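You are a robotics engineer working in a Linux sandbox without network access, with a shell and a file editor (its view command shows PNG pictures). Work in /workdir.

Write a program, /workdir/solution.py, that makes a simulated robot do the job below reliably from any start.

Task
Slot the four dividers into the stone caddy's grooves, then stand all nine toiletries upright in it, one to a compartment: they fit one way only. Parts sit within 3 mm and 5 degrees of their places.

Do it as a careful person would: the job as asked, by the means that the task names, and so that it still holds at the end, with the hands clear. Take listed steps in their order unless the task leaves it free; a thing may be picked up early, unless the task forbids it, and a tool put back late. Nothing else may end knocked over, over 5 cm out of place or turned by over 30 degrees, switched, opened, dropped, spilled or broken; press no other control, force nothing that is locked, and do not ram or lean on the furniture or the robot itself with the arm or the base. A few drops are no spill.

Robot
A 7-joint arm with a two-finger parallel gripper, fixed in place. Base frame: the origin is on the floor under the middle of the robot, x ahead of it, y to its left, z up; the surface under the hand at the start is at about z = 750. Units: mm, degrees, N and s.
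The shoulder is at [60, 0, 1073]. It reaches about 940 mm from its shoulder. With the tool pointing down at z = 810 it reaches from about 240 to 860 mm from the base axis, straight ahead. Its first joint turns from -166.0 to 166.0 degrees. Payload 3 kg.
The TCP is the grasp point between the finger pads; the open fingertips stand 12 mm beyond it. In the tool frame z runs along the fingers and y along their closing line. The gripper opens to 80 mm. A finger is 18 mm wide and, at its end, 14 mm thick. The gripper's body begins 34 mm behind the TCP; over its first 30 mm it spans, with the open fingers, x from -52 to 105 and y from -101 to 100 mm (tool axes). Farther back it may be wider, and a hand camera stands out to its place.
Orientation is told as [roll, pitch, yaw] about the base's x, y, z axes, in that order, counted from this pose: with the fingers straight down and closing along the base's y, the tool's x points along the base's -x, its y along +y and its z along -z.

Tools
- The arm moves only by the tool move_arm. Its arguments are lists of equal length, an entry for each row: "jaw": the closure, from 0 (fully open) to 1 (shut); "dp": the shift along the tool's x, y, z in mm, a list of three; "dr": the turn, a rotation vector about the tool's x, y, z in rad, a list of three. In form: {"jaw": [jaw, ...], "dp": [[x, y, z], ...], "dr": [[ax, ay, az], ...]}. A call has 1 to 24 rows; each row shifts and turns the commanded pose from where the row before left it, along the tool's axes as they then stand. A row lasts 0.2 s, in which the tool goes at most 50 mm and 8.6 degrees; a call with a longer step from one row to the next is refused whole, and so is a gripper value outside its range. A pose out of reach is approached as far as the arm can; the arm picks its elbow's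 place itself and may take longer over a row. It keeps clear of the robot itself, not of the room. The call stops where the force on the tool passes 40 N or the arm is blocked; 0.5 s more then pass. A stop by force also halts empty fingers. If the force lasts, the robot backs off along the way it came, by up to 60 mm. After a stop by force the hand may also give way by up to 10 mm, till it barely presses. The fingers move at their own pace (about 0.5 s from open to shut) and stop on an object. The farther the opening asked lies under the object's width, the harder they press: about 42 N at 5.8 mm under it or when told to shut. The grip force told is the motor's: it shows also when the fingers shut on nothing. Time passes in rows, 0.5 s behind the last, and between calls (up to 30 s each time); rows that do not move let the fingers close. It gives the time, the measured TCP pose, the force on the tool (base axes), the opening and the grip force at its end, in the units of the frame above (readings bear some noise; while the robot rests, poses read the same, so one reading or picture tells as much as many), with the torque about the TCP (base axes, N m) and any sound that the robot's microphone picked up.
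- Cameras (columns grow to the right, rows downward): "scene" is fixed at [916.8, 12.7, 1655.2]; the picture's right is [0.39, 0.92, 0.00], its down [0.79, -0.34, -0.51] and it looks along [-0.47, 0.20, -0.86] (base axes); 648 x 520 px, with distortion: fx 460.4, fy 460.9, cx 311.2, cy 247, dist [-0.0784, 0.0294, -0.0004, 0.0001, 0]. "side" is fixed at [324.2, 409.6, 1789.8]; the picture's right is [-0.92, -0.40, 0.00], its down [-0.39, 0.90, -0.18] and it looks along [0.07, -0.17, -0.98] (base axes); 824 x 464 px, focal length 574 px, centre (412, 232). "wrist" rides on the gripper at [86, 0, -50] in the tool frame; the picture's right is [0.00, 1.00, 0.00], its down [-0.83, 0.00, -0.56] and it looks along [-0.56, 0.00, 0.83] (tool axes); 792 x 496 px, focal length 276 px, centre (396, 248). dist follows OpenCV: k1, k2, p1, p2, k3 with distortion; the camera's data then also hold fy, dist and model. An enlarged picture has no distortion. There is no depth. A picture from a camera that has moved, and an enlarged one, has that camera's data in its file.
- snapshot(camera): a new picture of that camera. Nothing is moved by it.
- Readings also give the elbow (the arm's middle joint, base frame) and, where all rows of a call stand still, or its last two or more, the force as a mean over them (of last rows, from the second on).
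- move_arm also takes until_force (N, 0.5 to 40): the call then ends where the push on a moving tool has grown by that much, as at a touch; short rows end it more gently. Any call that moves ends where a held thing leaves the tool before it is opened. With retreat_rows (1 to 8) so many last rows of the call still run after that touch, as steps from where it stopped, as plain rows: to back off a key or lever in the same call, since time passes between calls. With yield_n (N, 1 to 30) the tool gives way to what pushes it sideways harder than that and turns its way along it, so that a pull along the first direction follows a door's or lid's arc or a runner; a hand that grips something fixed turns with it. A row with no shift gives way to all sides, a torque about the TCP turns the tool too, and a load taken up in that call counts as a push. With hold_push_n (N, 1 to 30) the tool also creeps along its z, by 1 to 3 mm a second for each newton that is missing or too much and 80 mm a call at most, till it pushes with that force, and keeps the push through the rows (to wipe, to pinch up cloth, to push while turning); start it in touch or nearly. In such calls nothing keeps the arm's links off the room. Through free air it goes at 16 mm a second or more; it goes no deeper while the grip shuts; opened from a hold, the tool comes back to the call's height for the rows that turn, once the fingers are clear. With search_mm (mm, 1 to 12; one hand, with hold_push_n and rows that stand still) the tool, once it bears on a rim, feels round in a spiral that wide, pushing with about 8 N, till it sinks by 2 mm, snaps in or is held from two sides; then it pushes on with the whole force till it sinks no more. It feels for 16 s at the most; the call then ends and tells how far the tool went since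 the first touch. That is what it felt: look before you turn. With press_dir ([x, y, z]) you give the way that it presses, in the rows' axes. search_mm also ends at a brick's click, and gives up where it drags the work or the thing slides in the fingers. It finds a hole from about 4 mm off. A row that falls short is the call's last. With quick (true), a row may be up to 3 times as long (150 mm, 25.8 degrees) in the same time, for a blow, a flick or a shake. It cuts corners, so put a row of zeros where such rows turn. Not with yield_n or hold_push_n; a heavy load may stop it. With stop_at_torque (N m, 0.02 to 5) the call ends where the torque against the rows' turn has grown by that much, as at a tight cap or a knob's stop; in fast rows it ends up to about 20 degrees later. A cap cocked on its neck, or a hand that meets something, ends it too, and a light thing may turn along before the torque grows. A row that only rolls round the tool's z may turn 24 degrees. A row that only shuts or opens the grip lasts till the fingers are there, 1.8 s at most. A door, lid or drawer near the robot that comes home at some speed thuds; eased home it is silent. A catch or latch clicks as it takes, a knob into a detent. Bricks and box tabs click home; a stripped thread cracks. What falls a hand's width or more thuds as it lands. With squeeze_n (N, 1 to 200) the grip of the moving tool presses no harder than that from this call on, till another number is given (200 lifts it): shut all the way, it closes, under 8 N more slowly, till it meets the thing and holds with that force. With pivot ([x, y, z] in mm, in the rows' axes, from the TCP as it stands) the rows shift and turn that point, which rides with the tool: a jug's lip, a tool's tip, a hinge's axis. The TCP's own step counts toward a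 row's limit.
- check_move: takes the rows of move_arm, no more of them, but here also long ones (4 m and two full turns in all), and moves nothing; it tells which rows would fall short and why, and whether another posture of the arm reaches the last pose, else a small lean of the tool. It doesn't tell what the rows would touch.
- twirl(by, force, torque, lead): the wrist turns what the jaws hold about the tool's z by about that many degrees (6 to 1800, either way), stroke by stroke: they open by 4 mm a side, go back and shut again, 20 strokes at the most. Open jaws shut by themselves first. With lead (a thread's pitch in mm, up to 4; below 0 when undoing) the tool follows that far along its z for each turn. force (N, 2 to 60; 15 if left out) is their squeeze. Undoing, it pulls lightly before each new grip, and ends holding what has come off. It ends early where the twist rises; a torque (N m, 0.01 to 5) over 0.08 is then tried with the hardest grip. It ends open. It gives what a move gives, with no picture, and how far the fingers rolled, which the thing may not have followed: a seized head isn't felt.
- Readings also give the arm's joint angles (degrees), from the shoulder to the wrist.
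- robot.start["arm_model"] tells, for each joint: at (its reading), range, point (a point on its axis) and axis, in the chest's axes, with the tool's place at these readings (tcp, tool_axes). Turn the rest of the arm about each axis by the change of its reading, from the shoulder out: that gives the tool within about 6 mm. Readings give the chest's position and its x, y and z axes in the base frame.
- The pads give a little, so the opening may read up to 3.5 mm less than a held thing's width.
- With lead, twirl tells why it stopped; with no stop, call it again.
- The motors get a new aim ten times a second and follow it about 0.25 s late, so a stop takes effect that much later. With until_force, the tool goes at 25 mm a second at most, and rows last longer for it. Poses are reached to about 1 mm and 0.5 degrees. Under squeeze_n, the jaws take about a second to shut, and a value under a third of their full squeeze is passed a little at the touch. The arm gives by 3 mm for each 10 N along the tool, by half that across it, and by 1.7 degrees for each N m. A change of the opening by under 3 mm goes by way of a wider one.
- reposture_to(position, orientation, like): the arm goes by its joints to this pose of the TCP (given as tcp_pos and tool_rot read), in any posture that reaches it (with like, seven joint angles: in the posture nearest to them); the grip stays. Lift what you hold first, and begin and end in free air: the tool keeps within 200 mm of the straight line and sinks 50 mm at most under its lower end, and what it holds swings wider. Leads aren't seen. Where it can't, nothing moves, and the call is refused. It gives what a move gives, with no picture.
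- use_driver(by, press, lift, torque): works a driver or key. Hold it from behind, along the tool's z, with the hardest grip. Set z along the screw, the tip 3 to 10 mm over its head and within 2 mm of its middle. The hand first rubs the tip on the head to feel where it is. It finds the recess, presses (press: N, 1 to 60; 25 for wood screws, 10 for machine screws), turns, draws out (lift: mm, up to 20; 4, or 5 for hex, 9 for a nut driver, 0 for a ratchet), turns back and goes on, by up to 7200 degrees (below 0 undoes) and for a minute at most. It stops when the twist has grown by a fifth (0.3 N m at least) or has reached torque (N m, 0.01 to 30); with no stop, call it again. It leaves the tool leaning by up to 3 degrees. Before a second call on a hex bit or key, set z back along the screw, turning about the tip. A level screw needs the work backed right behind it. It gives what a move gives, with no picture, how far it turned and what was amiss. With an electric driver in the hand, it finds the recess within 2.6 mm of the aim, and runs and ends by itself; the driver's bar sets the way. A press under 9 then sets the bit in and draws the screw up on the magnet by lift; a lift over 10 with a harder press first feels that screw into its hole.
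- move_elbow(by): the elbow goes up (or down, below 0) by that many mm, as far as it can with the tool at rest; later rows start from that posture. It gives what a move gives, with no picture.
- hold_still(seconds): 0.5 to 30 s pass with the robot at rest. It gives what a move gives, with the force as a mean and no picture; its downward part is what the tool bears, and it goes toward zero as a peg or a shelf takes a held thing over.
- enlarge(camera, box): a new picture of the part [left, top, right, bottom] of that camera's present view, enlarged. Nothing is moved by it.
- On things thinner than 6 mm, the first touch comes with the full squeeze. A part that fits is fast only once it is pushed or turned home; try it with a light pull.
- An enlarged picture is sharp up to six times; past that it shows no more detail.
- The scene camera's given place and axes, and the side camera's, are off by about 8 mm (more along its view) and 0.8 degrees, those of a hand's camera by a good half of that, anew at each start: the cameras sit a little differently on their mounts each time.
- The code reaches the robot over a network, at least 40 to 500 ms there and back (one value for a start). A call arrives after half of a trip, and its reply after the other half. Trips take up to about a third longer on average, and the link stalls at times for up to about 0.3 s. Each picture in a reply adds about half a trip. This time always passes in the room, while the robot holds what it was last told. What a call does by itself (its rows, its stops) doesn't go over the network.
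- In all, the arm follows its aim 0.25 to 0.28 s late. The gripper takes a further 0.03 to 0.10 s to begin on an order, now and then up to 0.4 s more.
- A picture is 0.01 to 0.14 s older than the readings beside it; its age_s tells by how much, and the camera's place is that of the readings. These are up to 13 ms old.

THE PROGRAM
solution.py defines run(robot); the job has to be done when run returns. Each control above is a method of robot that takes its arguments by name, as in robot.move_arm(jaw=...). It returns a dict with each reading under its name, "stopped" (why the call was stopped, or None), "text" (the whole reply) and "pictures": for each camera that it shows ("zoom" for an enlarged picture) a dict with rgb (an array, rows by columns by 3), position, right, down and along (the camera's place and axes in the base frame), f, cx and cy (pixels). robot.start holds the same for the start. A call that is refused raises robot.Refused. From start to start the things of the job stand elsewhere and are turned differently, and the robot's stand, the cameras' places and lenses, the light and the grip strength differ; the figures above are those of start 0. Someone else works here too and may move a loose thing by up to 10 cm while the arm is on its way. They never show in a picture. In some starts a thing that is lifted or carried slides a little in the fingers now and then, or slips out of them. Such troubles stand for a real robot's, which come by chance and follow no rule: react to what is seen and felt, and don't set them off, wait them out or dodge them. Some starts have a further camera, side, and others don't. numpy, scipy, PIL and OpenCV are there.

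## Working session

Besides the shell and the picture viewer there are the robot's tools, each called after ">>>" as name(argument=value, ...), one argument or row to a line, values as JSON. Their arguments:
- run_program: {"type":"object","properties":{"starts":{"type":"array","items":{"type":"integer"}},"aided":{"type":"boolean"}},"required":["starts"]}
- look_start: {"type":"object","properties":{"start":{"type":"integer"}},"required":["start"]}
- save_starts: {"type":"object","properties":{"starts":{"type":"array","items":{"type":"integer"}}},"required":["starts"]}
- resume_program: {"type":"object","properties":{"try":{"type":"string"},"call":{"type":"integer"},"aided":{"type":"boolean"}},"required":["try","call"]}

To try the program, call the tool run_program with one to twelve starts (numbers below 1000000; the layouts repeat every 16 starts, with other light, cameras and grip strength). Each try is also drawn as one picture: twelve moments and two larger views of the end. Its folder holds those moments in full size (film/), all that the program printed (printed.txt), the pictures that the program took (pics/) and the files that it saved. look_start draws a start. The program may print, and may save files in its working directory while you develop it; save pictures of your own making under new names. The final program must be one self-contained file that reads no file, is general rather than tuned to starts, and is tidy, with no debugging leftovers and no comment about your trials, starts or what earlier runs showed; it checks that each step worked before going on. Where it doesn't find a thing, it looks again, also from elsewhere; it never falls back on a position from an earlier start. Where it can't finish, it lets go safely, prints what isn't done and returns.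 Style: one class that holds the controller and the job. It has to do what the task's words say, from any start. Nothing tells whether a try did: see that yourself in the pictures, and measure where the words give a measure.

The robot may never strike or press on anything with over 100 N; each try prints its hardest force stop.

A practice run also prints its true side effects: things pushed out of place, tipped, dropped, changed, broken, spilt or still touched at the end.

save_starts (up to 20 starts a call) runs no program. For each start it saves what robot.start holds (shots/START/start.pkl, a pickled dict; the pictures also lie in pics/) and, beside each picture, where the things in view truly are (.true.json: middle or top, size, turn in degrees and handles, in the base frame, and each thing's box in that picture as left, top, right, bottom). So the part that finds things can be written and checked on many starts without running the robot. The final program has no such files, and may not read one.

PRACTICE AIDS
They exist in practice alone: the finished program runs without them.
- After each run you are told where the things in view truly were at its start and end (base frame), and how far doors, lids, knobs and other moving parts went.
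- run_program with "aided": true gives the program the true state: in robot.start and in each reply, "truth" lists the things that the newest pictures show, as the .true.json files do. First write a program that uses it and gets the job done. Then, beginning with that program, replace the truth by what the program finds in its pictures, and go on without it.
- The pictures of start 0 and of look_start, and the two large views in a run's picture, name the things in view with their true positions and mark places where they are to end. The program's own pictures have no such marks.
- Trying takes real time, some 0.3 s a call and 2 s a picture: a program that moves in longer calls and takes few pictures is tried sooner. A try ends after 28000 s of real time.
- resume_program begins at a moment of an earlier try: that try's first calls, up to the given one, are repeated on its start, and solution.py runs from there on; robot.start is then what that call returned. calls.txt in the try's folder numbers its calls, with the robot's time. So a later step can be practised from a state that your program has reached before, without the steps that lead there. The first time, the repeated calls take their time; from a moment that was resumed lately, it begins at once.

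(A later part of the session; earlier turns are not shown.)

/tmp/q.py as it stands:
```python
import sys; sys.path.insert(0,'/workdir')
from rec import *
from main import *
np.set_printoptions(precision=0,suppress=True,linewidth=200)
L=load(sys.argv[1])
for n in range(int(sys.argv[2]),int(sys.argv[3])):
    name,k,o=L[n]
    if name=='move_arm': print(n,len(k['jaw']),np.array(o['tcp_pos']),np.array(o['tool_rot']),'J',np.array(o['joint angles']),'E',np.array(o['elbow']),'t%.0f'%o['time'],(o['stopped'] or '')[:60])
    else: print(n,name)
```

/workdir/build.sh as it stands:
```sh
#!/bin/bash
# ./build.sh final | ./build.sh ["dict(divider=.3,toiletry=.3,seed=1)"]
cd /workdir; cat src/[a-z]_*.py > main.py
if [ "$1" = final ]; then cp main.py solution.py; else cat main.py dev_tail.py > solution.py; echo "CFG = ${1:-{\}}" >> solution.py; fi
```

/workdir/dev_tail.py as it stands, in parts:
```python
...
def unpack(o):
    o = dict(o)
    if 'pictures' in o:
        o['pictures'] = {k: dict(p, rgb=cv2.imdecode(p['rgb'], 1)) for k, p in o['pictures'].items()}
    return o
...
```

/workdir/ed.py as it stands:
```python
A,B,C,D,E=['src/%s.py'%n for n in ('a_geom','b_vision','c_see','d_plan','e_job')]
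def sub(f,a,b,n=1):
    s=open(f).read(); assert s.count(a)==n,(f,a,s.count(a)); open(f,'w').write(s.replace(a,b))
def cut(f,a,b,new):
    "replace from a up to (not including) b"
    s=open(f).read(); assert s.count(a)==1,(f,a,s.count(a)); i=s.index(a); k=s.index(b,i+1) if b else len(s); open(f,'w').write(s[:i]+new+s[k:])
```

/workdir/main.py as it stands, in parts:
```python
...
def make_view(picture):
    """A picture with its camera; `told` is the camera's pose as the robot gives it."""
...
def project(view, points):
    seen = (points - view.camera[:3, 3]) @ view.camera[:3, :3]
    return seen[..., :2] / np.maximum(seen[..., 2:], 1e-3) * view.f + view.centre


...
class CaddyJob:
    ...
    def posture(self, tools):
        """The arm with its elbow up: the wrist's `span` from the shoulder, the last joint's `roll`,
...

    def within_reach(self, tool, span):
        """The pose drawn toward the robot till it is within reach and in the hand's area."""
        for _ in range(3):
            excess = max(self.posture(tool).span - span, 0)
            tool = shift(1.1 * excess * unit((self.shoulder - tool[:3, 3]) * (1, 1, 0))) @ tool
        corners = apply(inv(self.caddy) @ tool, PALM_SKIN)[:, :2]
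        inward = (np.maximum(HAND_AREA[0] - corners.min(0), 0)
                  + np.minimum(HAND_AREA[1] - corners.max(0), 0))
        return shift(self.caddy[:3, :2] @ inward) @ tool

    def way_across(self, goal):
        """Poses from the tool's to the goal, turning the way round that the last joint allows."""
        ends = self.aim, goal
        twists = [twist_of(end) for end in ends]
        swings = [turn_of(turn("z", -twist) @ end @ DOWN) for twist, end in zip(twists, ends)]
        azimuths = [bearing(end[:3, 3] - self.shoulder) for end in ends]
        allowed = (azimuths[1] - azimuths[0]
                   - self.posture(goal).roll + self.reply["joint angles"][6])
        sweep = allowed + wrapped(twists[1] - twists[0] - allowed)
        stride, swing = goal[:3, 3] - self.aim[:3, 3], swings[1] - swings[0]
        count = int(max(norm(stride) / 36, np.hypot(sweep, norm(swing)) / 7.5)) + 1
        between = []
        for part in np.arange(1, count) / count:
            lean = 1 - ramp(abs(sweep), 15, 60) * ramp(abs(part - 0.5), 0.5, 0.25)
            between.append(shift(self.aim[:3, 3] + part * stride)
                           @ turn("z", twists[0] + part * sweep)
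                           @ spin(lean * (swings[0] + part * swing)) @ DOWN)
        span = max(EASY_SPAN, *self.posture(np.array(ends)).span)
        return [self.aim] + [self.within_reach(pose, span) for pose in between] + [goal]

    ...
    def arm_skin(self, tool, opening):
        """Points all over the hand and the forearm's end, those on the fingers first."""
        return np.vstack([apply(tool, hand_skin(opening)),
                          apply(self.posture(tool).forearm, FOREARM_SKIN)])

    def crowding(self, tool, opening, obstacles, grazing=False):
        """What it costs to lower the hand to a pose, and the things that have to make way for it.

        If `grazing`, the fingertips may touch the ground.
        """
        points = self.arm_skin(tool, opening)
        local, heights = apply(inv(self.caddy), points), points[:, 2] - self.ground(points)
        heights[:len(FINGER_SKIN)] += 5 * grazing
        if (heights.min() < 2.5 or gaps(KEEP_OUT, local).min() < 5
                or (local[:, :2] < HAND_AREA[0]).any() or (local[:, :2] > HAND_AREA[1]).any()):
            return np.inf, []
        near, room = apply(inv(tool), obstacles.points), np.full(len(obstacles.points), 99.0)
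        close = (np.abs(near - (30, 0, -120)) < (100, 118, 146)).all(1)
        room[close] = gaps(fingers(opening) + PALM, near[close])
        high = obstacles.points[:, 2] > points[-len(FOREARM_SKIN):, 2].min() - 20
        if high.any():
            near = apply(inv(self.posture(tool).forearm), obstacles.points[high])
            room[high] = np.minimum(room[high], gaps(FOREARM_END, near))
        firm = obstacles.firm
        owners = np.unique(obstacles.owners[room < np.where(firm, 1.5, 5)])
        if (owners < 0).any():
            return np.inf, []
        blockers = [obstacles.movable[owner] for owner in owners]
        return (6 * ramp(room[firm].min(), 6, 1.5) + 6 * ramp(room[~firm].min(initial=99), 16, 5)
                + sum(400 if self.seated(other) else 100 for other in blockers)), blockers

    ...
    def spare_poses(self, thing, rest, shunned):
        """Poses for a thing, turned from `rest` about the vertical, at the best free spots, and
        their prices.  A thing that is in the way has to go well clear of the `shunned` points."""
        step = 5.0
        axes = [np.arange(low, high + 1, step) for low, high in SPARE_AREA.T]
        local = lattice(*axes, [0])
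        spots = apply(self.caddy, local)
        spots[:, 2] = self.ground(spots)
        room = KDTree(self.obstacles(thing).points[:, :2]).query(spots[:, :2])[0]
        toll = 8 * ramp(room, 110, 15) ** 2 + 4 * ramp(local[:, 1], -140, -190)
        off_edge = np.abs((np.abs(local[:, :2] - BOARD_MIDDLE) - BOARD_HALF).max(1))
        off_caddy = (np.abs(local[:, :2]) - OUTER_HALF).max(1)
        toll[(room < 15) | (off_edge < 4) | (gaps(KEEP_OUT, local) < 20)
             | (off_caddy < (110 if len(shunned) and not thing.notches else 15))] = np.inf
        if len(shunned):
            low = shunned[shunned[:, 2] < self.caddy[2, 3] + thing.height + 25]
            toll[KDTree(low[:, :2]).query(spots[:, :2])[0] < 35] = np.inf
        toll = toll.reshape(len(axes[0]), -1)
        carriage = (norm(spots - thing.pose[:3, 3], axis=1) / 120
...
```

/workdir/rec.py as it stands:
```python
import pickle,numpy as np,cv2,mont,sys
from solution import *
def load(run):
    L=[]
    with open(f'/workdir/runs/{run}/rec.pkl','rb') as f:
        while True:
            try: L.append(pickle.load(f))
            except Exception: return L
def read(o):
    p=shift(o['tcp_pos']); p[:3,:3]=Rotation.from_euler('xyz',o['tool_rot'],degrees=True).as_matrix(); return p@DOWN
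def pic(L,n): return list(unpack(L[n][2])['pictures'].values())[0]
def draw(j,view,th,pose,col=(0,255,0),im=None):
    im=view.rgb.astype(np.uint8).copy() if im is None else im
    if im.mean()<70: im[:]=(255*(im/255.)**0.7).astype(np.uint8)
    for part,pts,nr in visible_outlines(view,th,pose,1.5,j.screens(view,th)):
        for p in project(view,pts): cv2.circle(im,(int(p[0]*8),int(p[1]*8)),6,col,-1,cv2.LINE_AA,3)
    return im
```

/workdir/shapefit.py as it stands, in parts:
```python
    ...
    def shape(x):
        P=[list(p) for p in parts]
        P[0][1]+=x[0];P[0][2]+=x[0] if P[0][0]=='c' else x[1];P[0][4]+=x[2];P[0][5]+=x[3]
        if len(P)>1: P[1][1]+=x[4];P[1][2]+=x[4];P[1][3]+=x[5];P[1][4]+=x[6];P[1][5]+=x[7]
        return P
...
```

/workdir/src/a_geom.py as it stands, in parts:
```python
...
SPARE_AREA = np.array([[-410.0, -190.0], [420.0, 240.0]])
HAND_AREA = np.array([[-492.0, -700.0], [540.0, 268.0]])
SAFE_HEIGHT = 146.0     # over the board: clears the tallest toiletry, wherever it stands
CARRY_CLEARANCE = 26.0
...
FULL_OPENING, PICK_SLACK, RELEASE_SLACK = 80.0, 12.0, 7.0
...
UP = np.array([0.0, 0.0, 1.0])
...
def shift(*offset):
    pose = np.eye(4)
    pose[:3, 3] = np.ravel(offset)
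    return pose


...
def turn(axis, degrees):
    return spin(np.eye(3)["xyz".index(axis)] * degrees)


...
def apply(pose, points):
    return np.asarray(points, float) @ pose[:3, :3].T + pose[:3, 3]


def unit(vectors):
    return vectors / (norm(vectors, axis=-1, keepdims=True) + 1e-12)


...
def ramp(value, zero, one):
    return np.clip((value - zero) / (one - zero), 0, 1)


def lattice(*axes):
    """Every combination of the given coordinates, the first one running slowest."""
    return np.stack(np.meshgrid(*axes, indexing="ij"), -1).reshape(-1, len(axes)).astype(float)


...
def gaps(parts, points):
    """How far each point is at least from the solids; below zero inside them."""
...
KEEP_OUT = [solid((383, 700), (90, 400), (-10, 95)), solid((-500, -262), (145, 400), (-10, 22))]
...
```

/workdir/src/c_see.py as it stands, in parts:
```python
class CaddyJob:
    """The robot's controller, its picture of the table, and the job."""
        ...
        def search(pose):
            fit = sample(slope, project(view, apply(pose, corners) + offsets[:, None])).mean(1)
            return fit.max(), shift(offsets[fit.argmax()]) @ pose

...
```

View /workdir/v/w0.png

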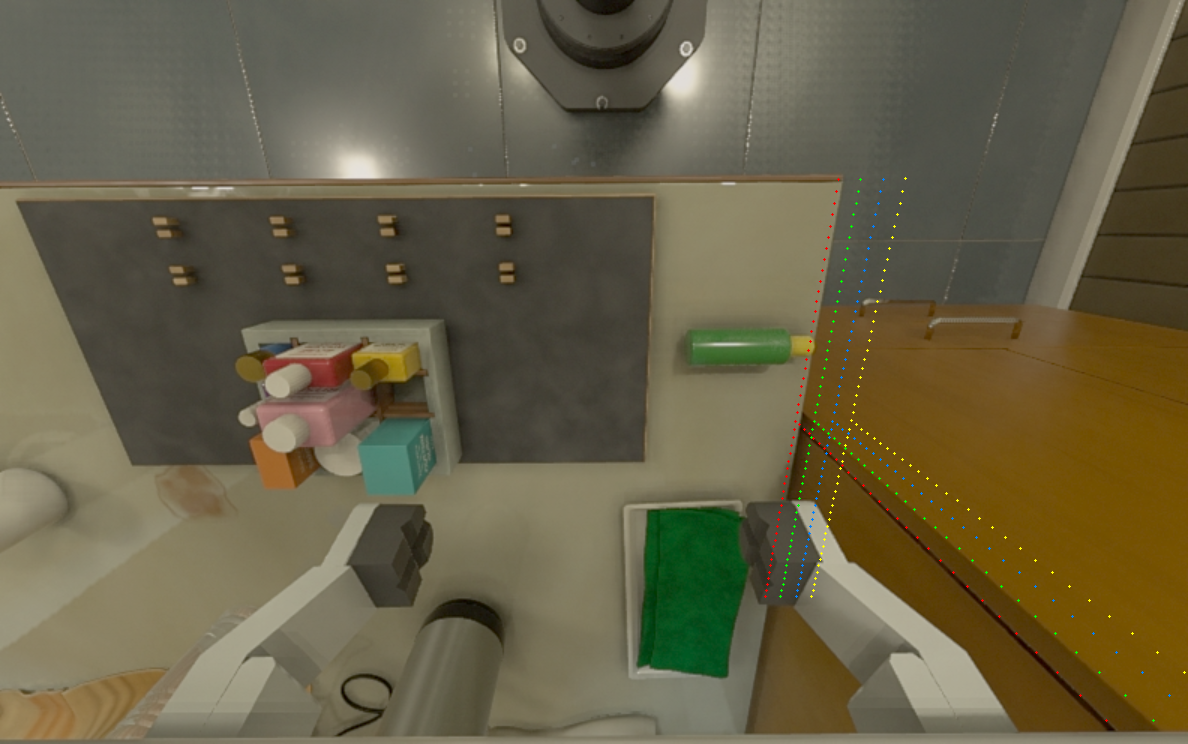

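```bash
cd /workdir && cat > /tmp/q3.py <<'EOF'
import sys; sys.path.insert(0,'/workdir')
from rec import *
L=load('017_start59'); cad=shift(640,272,759)@turn('z',-45)
def dr(p,s=1.0):
    v=make_view(p); im=(255*(np.asarray(p['rgb'])/255.)**0.6).astype(np.uint8).copy()
    im=cv2.resize(im,None,fx=s,fy=s)
    a=np.radians(np.arange(0,360,8))
    for pts,c in ((lattice(np.arange(-450,560,10),[268],[-9]),(255,0,0)),(lattice([540],np.arange(-200,300,10),[-9]),(255,0,0)),
        (np.c_[-58+80*np.cos(a),346+80*np.sin(a),-9+0*a],(0,255,0)),(np.c_[-58+80*np.cos(a),346+80*np.sin(a),166+0*a],(255,255,0)),(lattice(np.arange(-200,100,10),[268],[146]),(0,128,255))):
        P=apply(cad,pts); ok=(P-v.camera[:3,3])@v.camera[:3,2]>30
        if ok.any():
          for q in project(v,P[ok]): cv2.circle(im,(int(q[0]*s),int(q[1]*s)),1,c,-1)
    return im
P=unpack(L[0][2])['pictures']
ims=[dr(pic(L,n)) for n in (629,633)]+[dr(P['scene'],1.0),dr(P['side'])]
H=520;W=824
o=np.zeros((2*H,2*W,3),np.uint8)
for i,im in enumerate(ims): o[i//2*H:i//2*H+im.shape[0],i%2*W:i%2*W+im.shape[1]]=im
cv2.imwrite('/workdir/v/w0.png',o[...,::-1])
EOF
python3 /tmp/q3.py
```

```text
(no output)
```

View /workdir/v/w0.png

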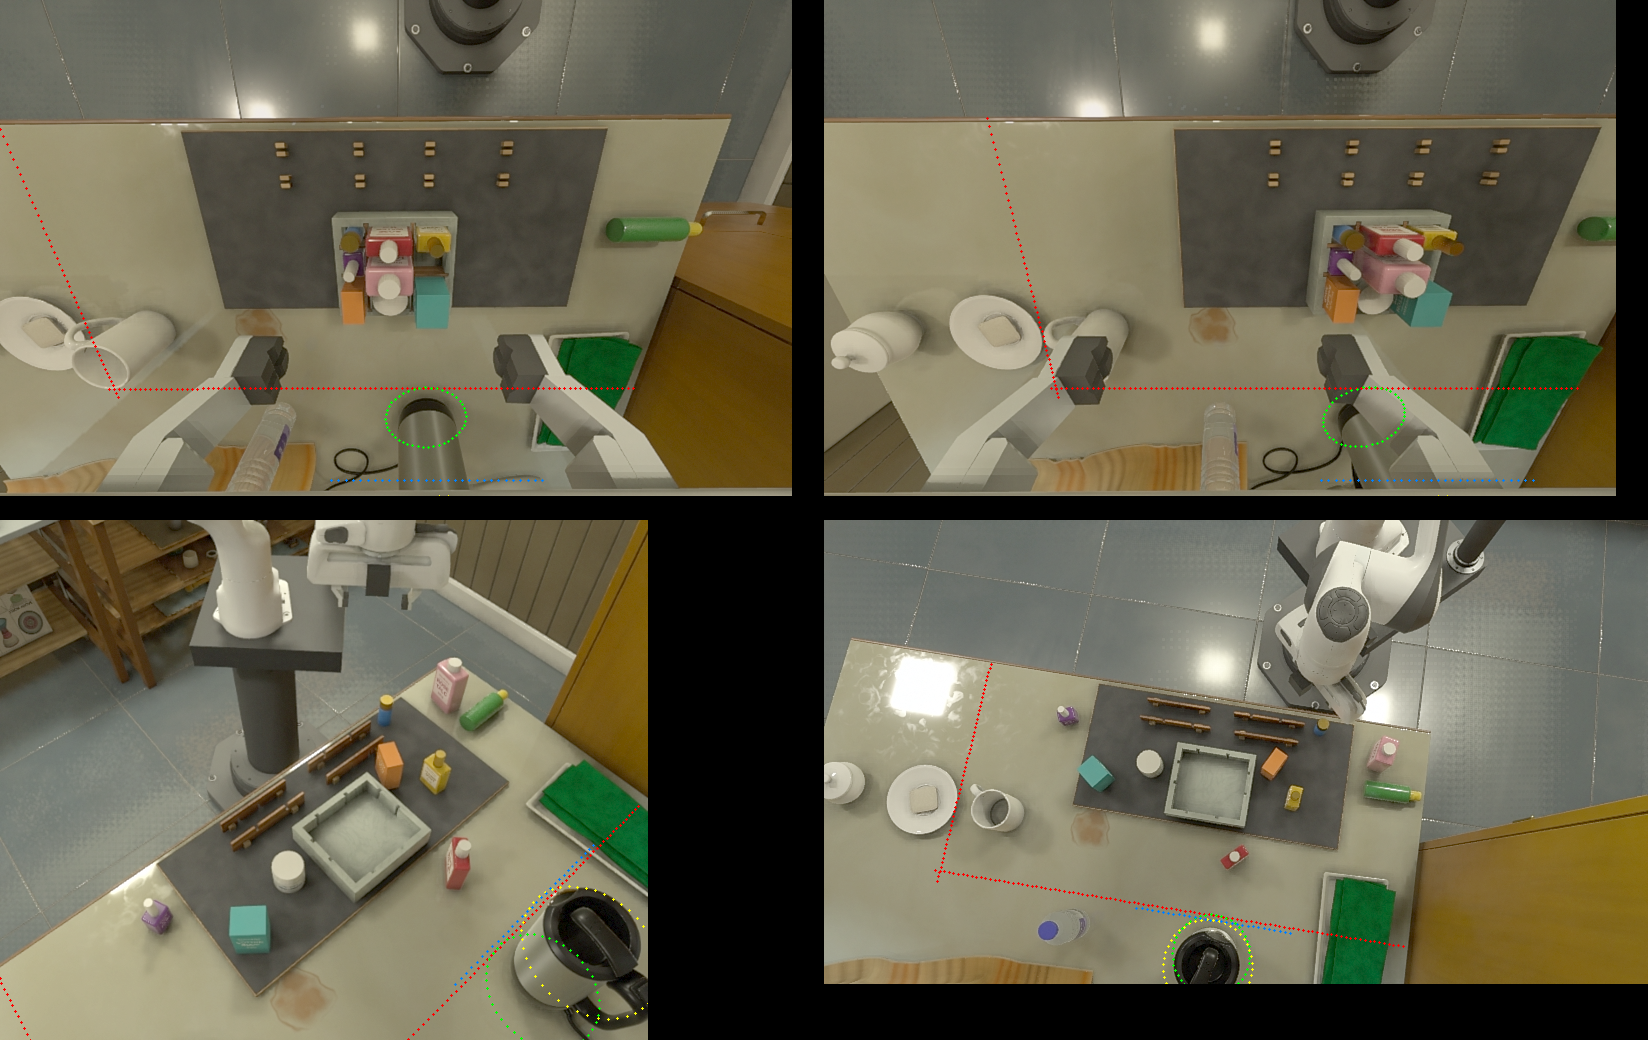

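```bash
cd /workdir && cat > /tmp/q4.py <<'EOF'
import sys,glob; sys.path.insert(0,'/workdir')
from rec import *
np.set_printoptions(precision=0,suppress=True,linewidth=200)
for r in sys.argv[1:]:
    L=load(r); st=unpack(L[0][2]); sh=np.array(st['chest position'])+st['arm_model']['point'][0]
    class R: start=st
    j=CaddyJob(R)
    rows=[]
    for name,k,o in L[1:]:
        if name=='move_arm':
            w=j.posture(read(o)).forearm[:3,3]-sh; e=np.array(o['elbow'])-sh
            side=unit(np.cross(UP,w)); rows.append((o['joint angles'][2],e@side))
    rows=np.array(rows); n=len(rows)
    print(r,'J3',rows[::n//14,0],'max',np.abs(rows[:,0]).max(),'side',np.abs(rows[:,1]).max().round())
EOF
python3 /tmp/q4.py 017_start54 017_start56 017_start57 017_start58 017_start59 017_start61 017_start62 017_start63 016_start44 016_start46; python3 /tmp/q.py 017_start58 636 644;  python3 /tmp/q.py 017_start57 198 208
```

```text
017_start54 J3 [-41.   8.   8.  -4.  12. -35. -63. -44. -23. -16. -15.  41.  30.  25.  44.] max 62.8 side 145.0
017_start56 J3 [-6. 21. 21.  9. 34.  3. -4. 22. 20. 12. 24. 41. 29. 13.  4.] max 47.1 side 108.0
017_start57 J3 [11. 37. 37. 29. 30. 27. 16. 44. 25. 47. 28. 44. 45. 35. 21.] max 74.1 side 170.0
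017_start58 J3 [-20.   4.   2.  15.  -1.  -4.  -7.  -3. -14.  49.  31.  20.  11.  20.  -1.] max 77.5 side 232.0
017_start59 J3 [ -8.  -6.   3. -13.   3. -12.   1.  -4. -18. -20.   7.   7.  88.  53.  67.] max 89.5 side 235.0
017_start61 J3 [ 10.  35.  22.  19.  27.  25. -19.   9.  18.  24.  11.  12. -15.  10.  26.] max 37.4 side 88.0
017_start62 J3 [-34.  -5.  -1. -18. -30. -12.   7.   1. -10.   1.   2.   2.  10.  10.  -6.] max 47.3 side 112.0
017_start63 J3 [-22.   4.   3.  -7. -13. -17.  -6. -12.   9. -19. -12.   8. -13.  -2.  28.] max 46.6 side 119.0
016_start44 J3 [-10.  19.  19.   7.   7.   4.   9.  47.  32.  40.  40.  40.  40.  31.  25.] max 72.5 side 200.0
016_start46 J3 [-25. -14. -15. -30. -36.  -8. -65. -58. -62. -42. -20. -38. -56. -52. -58.] max 78.8 side 207.0
636 4 [787. 529. 849.] [  -0.   38. -153.] J [  24.   80.   29.   39.  -52.   31. -150.] E [ 340.  169. 1057.] t1179 
637 2 [787. 529. 850.] [  -0.   38. -153.] J [  24.   80.   29.   39.  -52.   31. -150.] E [ 340.  169. 1057.] t1181 
638 enlarge
639 14 [786. 529. 996.] [  -0.   38. -153.] J [  20.   65.   36.   48.  -51.   40. -150.] E [ 342.  153. 1147.] t1185 
640 24 [687. 499. 996.] [   0.    2. -172.] J [  30.   68.   37.   26.  -35.   89. -143.] E [ 314.  201. 1128.] t1188 
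641 enlarge
642 15 [494. 474. 997.] [  0.  38. 135.] J [ 38.  27.  23.  96. -48.  77. -56.] E [ 206.  155. 1321.] t1192 
643 enlarge
198 snapshot
199 2 [436. 303. 789.] [  0.  10. -45.] J [ 10.  25.  25. 139.  -1.  20.  79.] E [ 250.   69. 1327.] t359 
200 4 [436. 302. 787.] [  0.  10. -45.] J [ 10.  25.  24. 139.  -2.  20.  79.] E [ 254.   69. 1327.] t360 
201 4 [437. 302. 787.] [  0.  10. -45.] J [ 10.  25.  24. 138.  -2.  20.  79.] E [ 254.   69. 1327.] t362 
202 4 [438. 302. 786.] [  0.  10. -45.] J [ 10.  26.  24. 138.  -2.  20.  79.] E [ 254.   70. 1327.] t363 
203 4 [438. 302. 784.] [  0.  10. -45.] J [ 10.  26.  24. 138.  -2.  20.  79.] E [ 256.   69. 1328.] t365 
204 2 [437. 302. 785.] [  0.  10. -45.] J [ 10.  26.  24. 138.  -2.  20.  79.] E [ 256.   69. 1328.] t366 stopped in row 1: the force on the tool passed its limit at 
205 2 [437. 302. 784.] [  0.  10. -45.] J [ 10.  26.  24. 138.  -2.  20.  79.] E [ 256.   69. 1328.] t367 
206 enlarge
207 13 [438. 302. 910.] [  0.  10. -45.] J [  5.   6.  32. 139.  11.  38.  73.] E [ 156.   52. 1382.] t371 
```

```bash
cd /workdir && cat > /tmp/e3.py <<'EOF'
import sys; sys.path.insert(0,'/workdir')
from ed import *
sub(A,'''HAND_AREA = np.array([[-492.0, -700.0], [540.0, 268.0]])
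''','''HAND_AREA = np.array([[-540.0, -700.0], [540.0, 268.0]])
WARDROBE_CORNER = (-458.0, 15.0)    # the arm has to stay to the right of it or in front of it
''')
cut(D,'''    def within_reach(self, tool, span):''','''    def way_across''','''    def trespass(self, points, margin=0.0):
        """The level shift that brings points into the hand's area and clear of the wardrobe."""
        local = apply(inv(self.caddy), points)[:, :2]
        inward = (np.maximum(HAND_AREA[0] - local.min(0), 0)
                  + np.minimum(HAND_AREA[1] - local.max(0), 0))
        beside = local[local[:, 1] > WARDROBE_CORNER[1] - margin, 0]
        inward[0] = max(inward[0], WARDROBE_CORNER[0] + margin - beside.min(initial=np.inf))
        return self.caddy[:3, :2] @ inward

    def within_reach(self, tool, span):
        """The pose drawn toward the robot till it is within reach and clear of the room."""
        for _ in range(3):
            excess = max(self.posture(tool).span - span, 0)
            tool = shift(1.1 * excess * unit((self.shoulder - tool[:3, 3]) * (1, 1, 0))) @ tool
        return shift(self.trespass(self.arm_skin(tool, FULL_OPENING), 20)) @ tool

''')
sub(D,'''        if (heights.min() < 2.5 or gaps(KEEP_OUT, local).min() < 5
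                or (local[:, :2] < HAND_AREA[0]).any() or (local[:, :2] > HAND_AREA[1]).any()):
''','''        if heights.min() < 2.5 or gaps(KEEP_OUT, local).min() < 5 or self.trespass(points).any():
''')
EOF
python3 /tmp/e3.py && ./build.sh && export OMP_NUM_THREADS=1 && (timeout 560 python3 t_plan.py 0 1 2 3 4 5 6 7 > /tmp/p1.txt 2>&1 & timeout 560 python3 t_plan.py 8 9 10 11 12 13 14 15 > /tmp/p2.txt 2>&1; wait; cat /tmp/p1.txt /tmp/p2.txt | cut -c1-420)
```

```text
0 0 moves 14 4s worst 1.0 cotto->[ 320 -150] c30 t0/0 s529/546
1 0 moves 17 7s worst 1.3 talc ->[-390 -115] c31 t0/0 s600/430; long  c10 t10/10 s479/542; nail ->[-230   60] c31 t0/0 s539/576; short c13 t20/20 s442/606; soap  c5 t10/10 s587/650!1/13(sp657); cotto c0 t0/0 s628/575!1/21(sp653); rose ->[255 -54]L c95 t20/20 s699/571; rose ->[ 260 -115] c49 t38/52 s564/676
1 1 moves 17 7s worst 1.2 talc ->[-390 -115] c31 t0/0 s600/430; long  c10 t10/10 s479/542; nail ->[-230   60] c31 t0/0 s539/576; short c13 t20/20 s442/606; soap  c5 t10/10 s587/650!1/13(sp657); cotto c0 t0/0 s628/575!1/21(sp653); rose ->[191 -44]L c95 t20/20 s697/614; rose ->[ 260 -120] c47 t45/45 s673/660
2 0 moves 15 5s worst 0.9 long  c3 t0/0 s469/661!1/26(sp465); long  c20 t30/30 s565/674; soap ->[-355  -90] c30 t0/0 s669/529; talc ->[-375 -160] c33 t0/0 s618/462; soap  c4 t20/20 s588/687; cotto c16 t30/30 s710/658; rose  c4 t20/20 s689/543
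3 0 moves 13 3s worst 0.7 
4 0 moves 13 4s worst 0.8 
5 0 moves 16 8s worst 2.7 talc ->[-255  -90] c29 t0/0 s575/426; short c21 t30/30 s481/665; cold  c13 t30/30 s693/593; lip b->[ 222 -129]L c92 t0/0 s364/607; lip b->[ 250 -135] c48 t53/37 s697/547!1/18(sp689); lip b c0 t0/0 s612/554!1/26(sp622); nail  c6 t20/20 s699/628; rose  c9 t20/20 s707/503
5 1 moves 16 7s worst 1.6 talc ->[-255  -90] c29 t0/0 s575/426; short c21 t30/30 s481/665; cold  c13 t30/30 s693/593; lip b->[ 222 -129]L c93 t10/10 s378/622; lip b->[ 250 -135] c48 t53/37 s697/547!1/18(sp689); lip b c0 t0/0 s612/554!1/26(sp622); nail  c6 t20/20 s699/628; rose  c9 t20/20 s707/503
6 0 moves 15 6s worst 1.9 scent->[255 -50]L c85 t0/0 s326/590; scent->[ 260 -120] c44 t38/52 s553/530
6 1 moves 15 6s worst 1.7 scent->[-315  115]L c97 t0/0 s318/588; scent->[-205   65] c53 t50/40 s624/630
7 0 moves 15 6s worst 1.3 long  c14 t10/10 s533/591; cold  c15 t20/20 s708/570; lip b c4 t20/20 s514/498; cotto->[275 -55]L c93 t20/20 s698/669; cotto->[215 -10] c48 t45/45 s677/691
7 1 moves 14 5s worst 1.3 long  c14 t10/10 s533/591; cold  c15 t20/20 s708/570; lip b c4 t20/20 s514/498; cotto->[250 -45] c48 t45/45 s690/551!1/22(sp699); cotto c0 t0/0 s650/613!2/7(sp655)
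8 0 moves 15 4s worst 0.9 rose ->[220 -46]L c97 t20/20 s704/675; rose ->[-325  -65] c47 t45/45 s619/683
8 1 moves 19 12s worst 5.2 nail ->[-315  -50] c28 t0/0 s595/520; rose ->[220   4]L c105 t30/30 s707/645; rose ->[ 260 -120] c49 t45/45 s649/670; talc ->[-215   50] c34 t0/0 s577/607
9 0 moves 17 9s worst 2.6 talc ->[-380 -125] c29 t0/0 s562/435; talc ->[-220  125] c33 t0/0 s435/642; lip b->[239 -92]L c86 t10/10 s521/554!1/18(sp548); lip b->[ 260 -130] c44 t53/37 s568/554
9 1 moves 17 8s worst 2.3 talc ->[-380 -125] c29 t0/0 s562/435; talc ->[-215  125] c33 t0/0 s435/642; lip b->[-359  -37]L c80 t10/10 s517/527; lip b->[-395 -125] c45 t45/45 s479/610
10 0 moves 16 4s worst 0.9 talc ->[-380  -20] c35 t0/0 s620/663; soap  c13 t20/20 s672/684; cotto c12 t30/30 s707/632; nail ->[-245 -150] c62 t45/45 s718/520!2/16(sp724); rose ->[-245 -110] c51 t38/38 s712/585!2/11(sp723)
11 0 moves 16 6s worst 1.8 long  c16 t30/30 s432/618; soap ->[-255  -70] c29 t0/0 s462/448; hair ->[-365 -102]L c77 t0/0 s496/478; hair ->[-365 -100] c43 t45/45 s629/456
11 1 moves 15 5s worst 0.7 long  c16 t30/30 s432/618; soap ->[-255  -70] c29 t0/0 s462/448; hair ->[-390  -50] c43 t45/45 s516/502
12 0 moves 15 5s worst 0.7 soap ->[-270  -45] c29 t0/0 s444/466; short c11 t10/10 s424/525; cotto->[-385 -100] c37 t20/20 s702/462
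13 0 moves 15 5s worst 0.9 talc ->[-315 -100] c33 t0/0 s543/533; short c9 t10/10 s509/675; rose ->[-205  125] c48 t30/30 s698/661; cold  c23 t30/30 s717/665
14 0 moves 15 5s worst 1.4 hair ->[-240  -50] c27 t0/0 s533/516; nail ->[ 270 -120] c57 t45/45 s714/661
15 0 moves 15 5s worst 0.7 soap ->[-395 -140] c31 t0/0 s575/506; cotto c12 t20/20 s708/662; hair ->[-380 -105] c45 t45/45 s664/541
15 1 moves 16 6s worst 1.5 soap ->[-395 -140] c31 t0/0 s575/506; cotto c12 t20/20 s708/662; hair ->[-402 -125]L c78 t0/0 s681/539; hair ->[-390 -120] c43 t45/45 s623/529
```

```bash
cd /workdir && cat > /tmp/e4.py <<'EOF'
import sys; sys.path.insert(0,'/workdir')
from ed import *
sub(D,'''        beside = local[local[:, 1] > WARDROBE_CORNER[1] - margin, 0]
        inward[0] = max(inward[0], WARDROBE_CORNER[0] + margin - beside.min(initial=np.inf))
''','''        right, front = (local - WARDROBE_CORNER).T * [[1], [-1]] - margin
        inward[0] = max(inward[0], -(right + 3 * np.maximum(front, 0)).min())
''')
sub(D,'''        toll = 8 * ramp(room, 110, 15) ** 2 + 4 * ramp(local[:, 1], -140, -190)
''','''        brink = (local[:, :2] - SPARE_AREA[0]).min(1)       # the table ends to the left and front
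        toll = 8 * ramp(room, 110, 15) ** 2 + (12 if thing.round else 4) * ramp(brink, 60, 0)
''')
EOF
python3 /tmp/e4.py; ./build.sh; cat > chk.py <<'EOF'
import sys,re,numpy as np
S={'cold':(7,38),'lip ':(57,-51),'soap':(57,38),'cott':(-50,38),'nail':(57,-13),'scen':(-50,-51),'rose':(7,-51),'talc':(7,-13),'hair':(-50,-13)}
rows={k:[] for k in S}
for r in sys.argv[1:]:
    last={}
    for l in open(f'runs/{r}/out.txt'):
        m=re.search(r'refit (.{4}).*? (\d\.\d\d) \[([^\]]*)\] tilt (\S+) yaw (\S+)',l)
        if m and m[1] in S:
            p=np.array(m[3].split(),float)
            if np.linalg.norm(p[:2]-S[m[1]])<6: last[m[1]]='%.1f'%np.linalg.norm(p[:2]-S[m[1]])
    for k in S: rows[k].append(last.get(k,'-'))
for k in S: print(k,*rows[k])
EOF
python3 chk.py $(ls runs | grep -E "^01[37]")
```

```text
cold 0.3 0.7 0.9 - 0.7 0.2 0.3 1.3 0.2 0.0 0.4 1.6 0.7 0.7
lip  0.4 0.5 0.6 - 0.5 1.1 1.7 1.1 0.6 0.7 0.5 0.5 0.4 1.0
soap 0.8 0.2 0.5 - 0.1 0.3 0.4 1.1 1.2 1.0 0.4 0.8 0.5 0.3
cott 0.2 0.6 1.3 - 0.1 0.6 0.1 0.4 1.0 0.7 0.9 0.9 0.5 0.8
nail 0.1 1.6 0.9 - 0.8 0.2 1.4 0.9 0.9 0.7 1.1 0.8 0.8 1.0
scen 0.6 0.1 1.0 - 0.4 1.3 0.4 0.2 0.1 0.9 0.5 0.2 1.1 0.4
rose 0.2 0.9 0.9 - 1.0 1.1 0.9 0.6 0.2 1.6 0.8 1.3 1.1 0.9
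talc 0.5 1.0 1.0 - 0.6 0.6 0.4 1.1 0.9 0.4 0.5 0.3 0.3 0.6
hair 0.8 0.8 0.7 - 0.3 0.7 0.5 0.9 0.2 0.7 0.1 0.5 0.5 0.9
```

```bash
cd /workdir && ./build.sh "dict(toiletry=.25,divider=.12,seed=2,limit=3600)"
```

```text
(no output)
```

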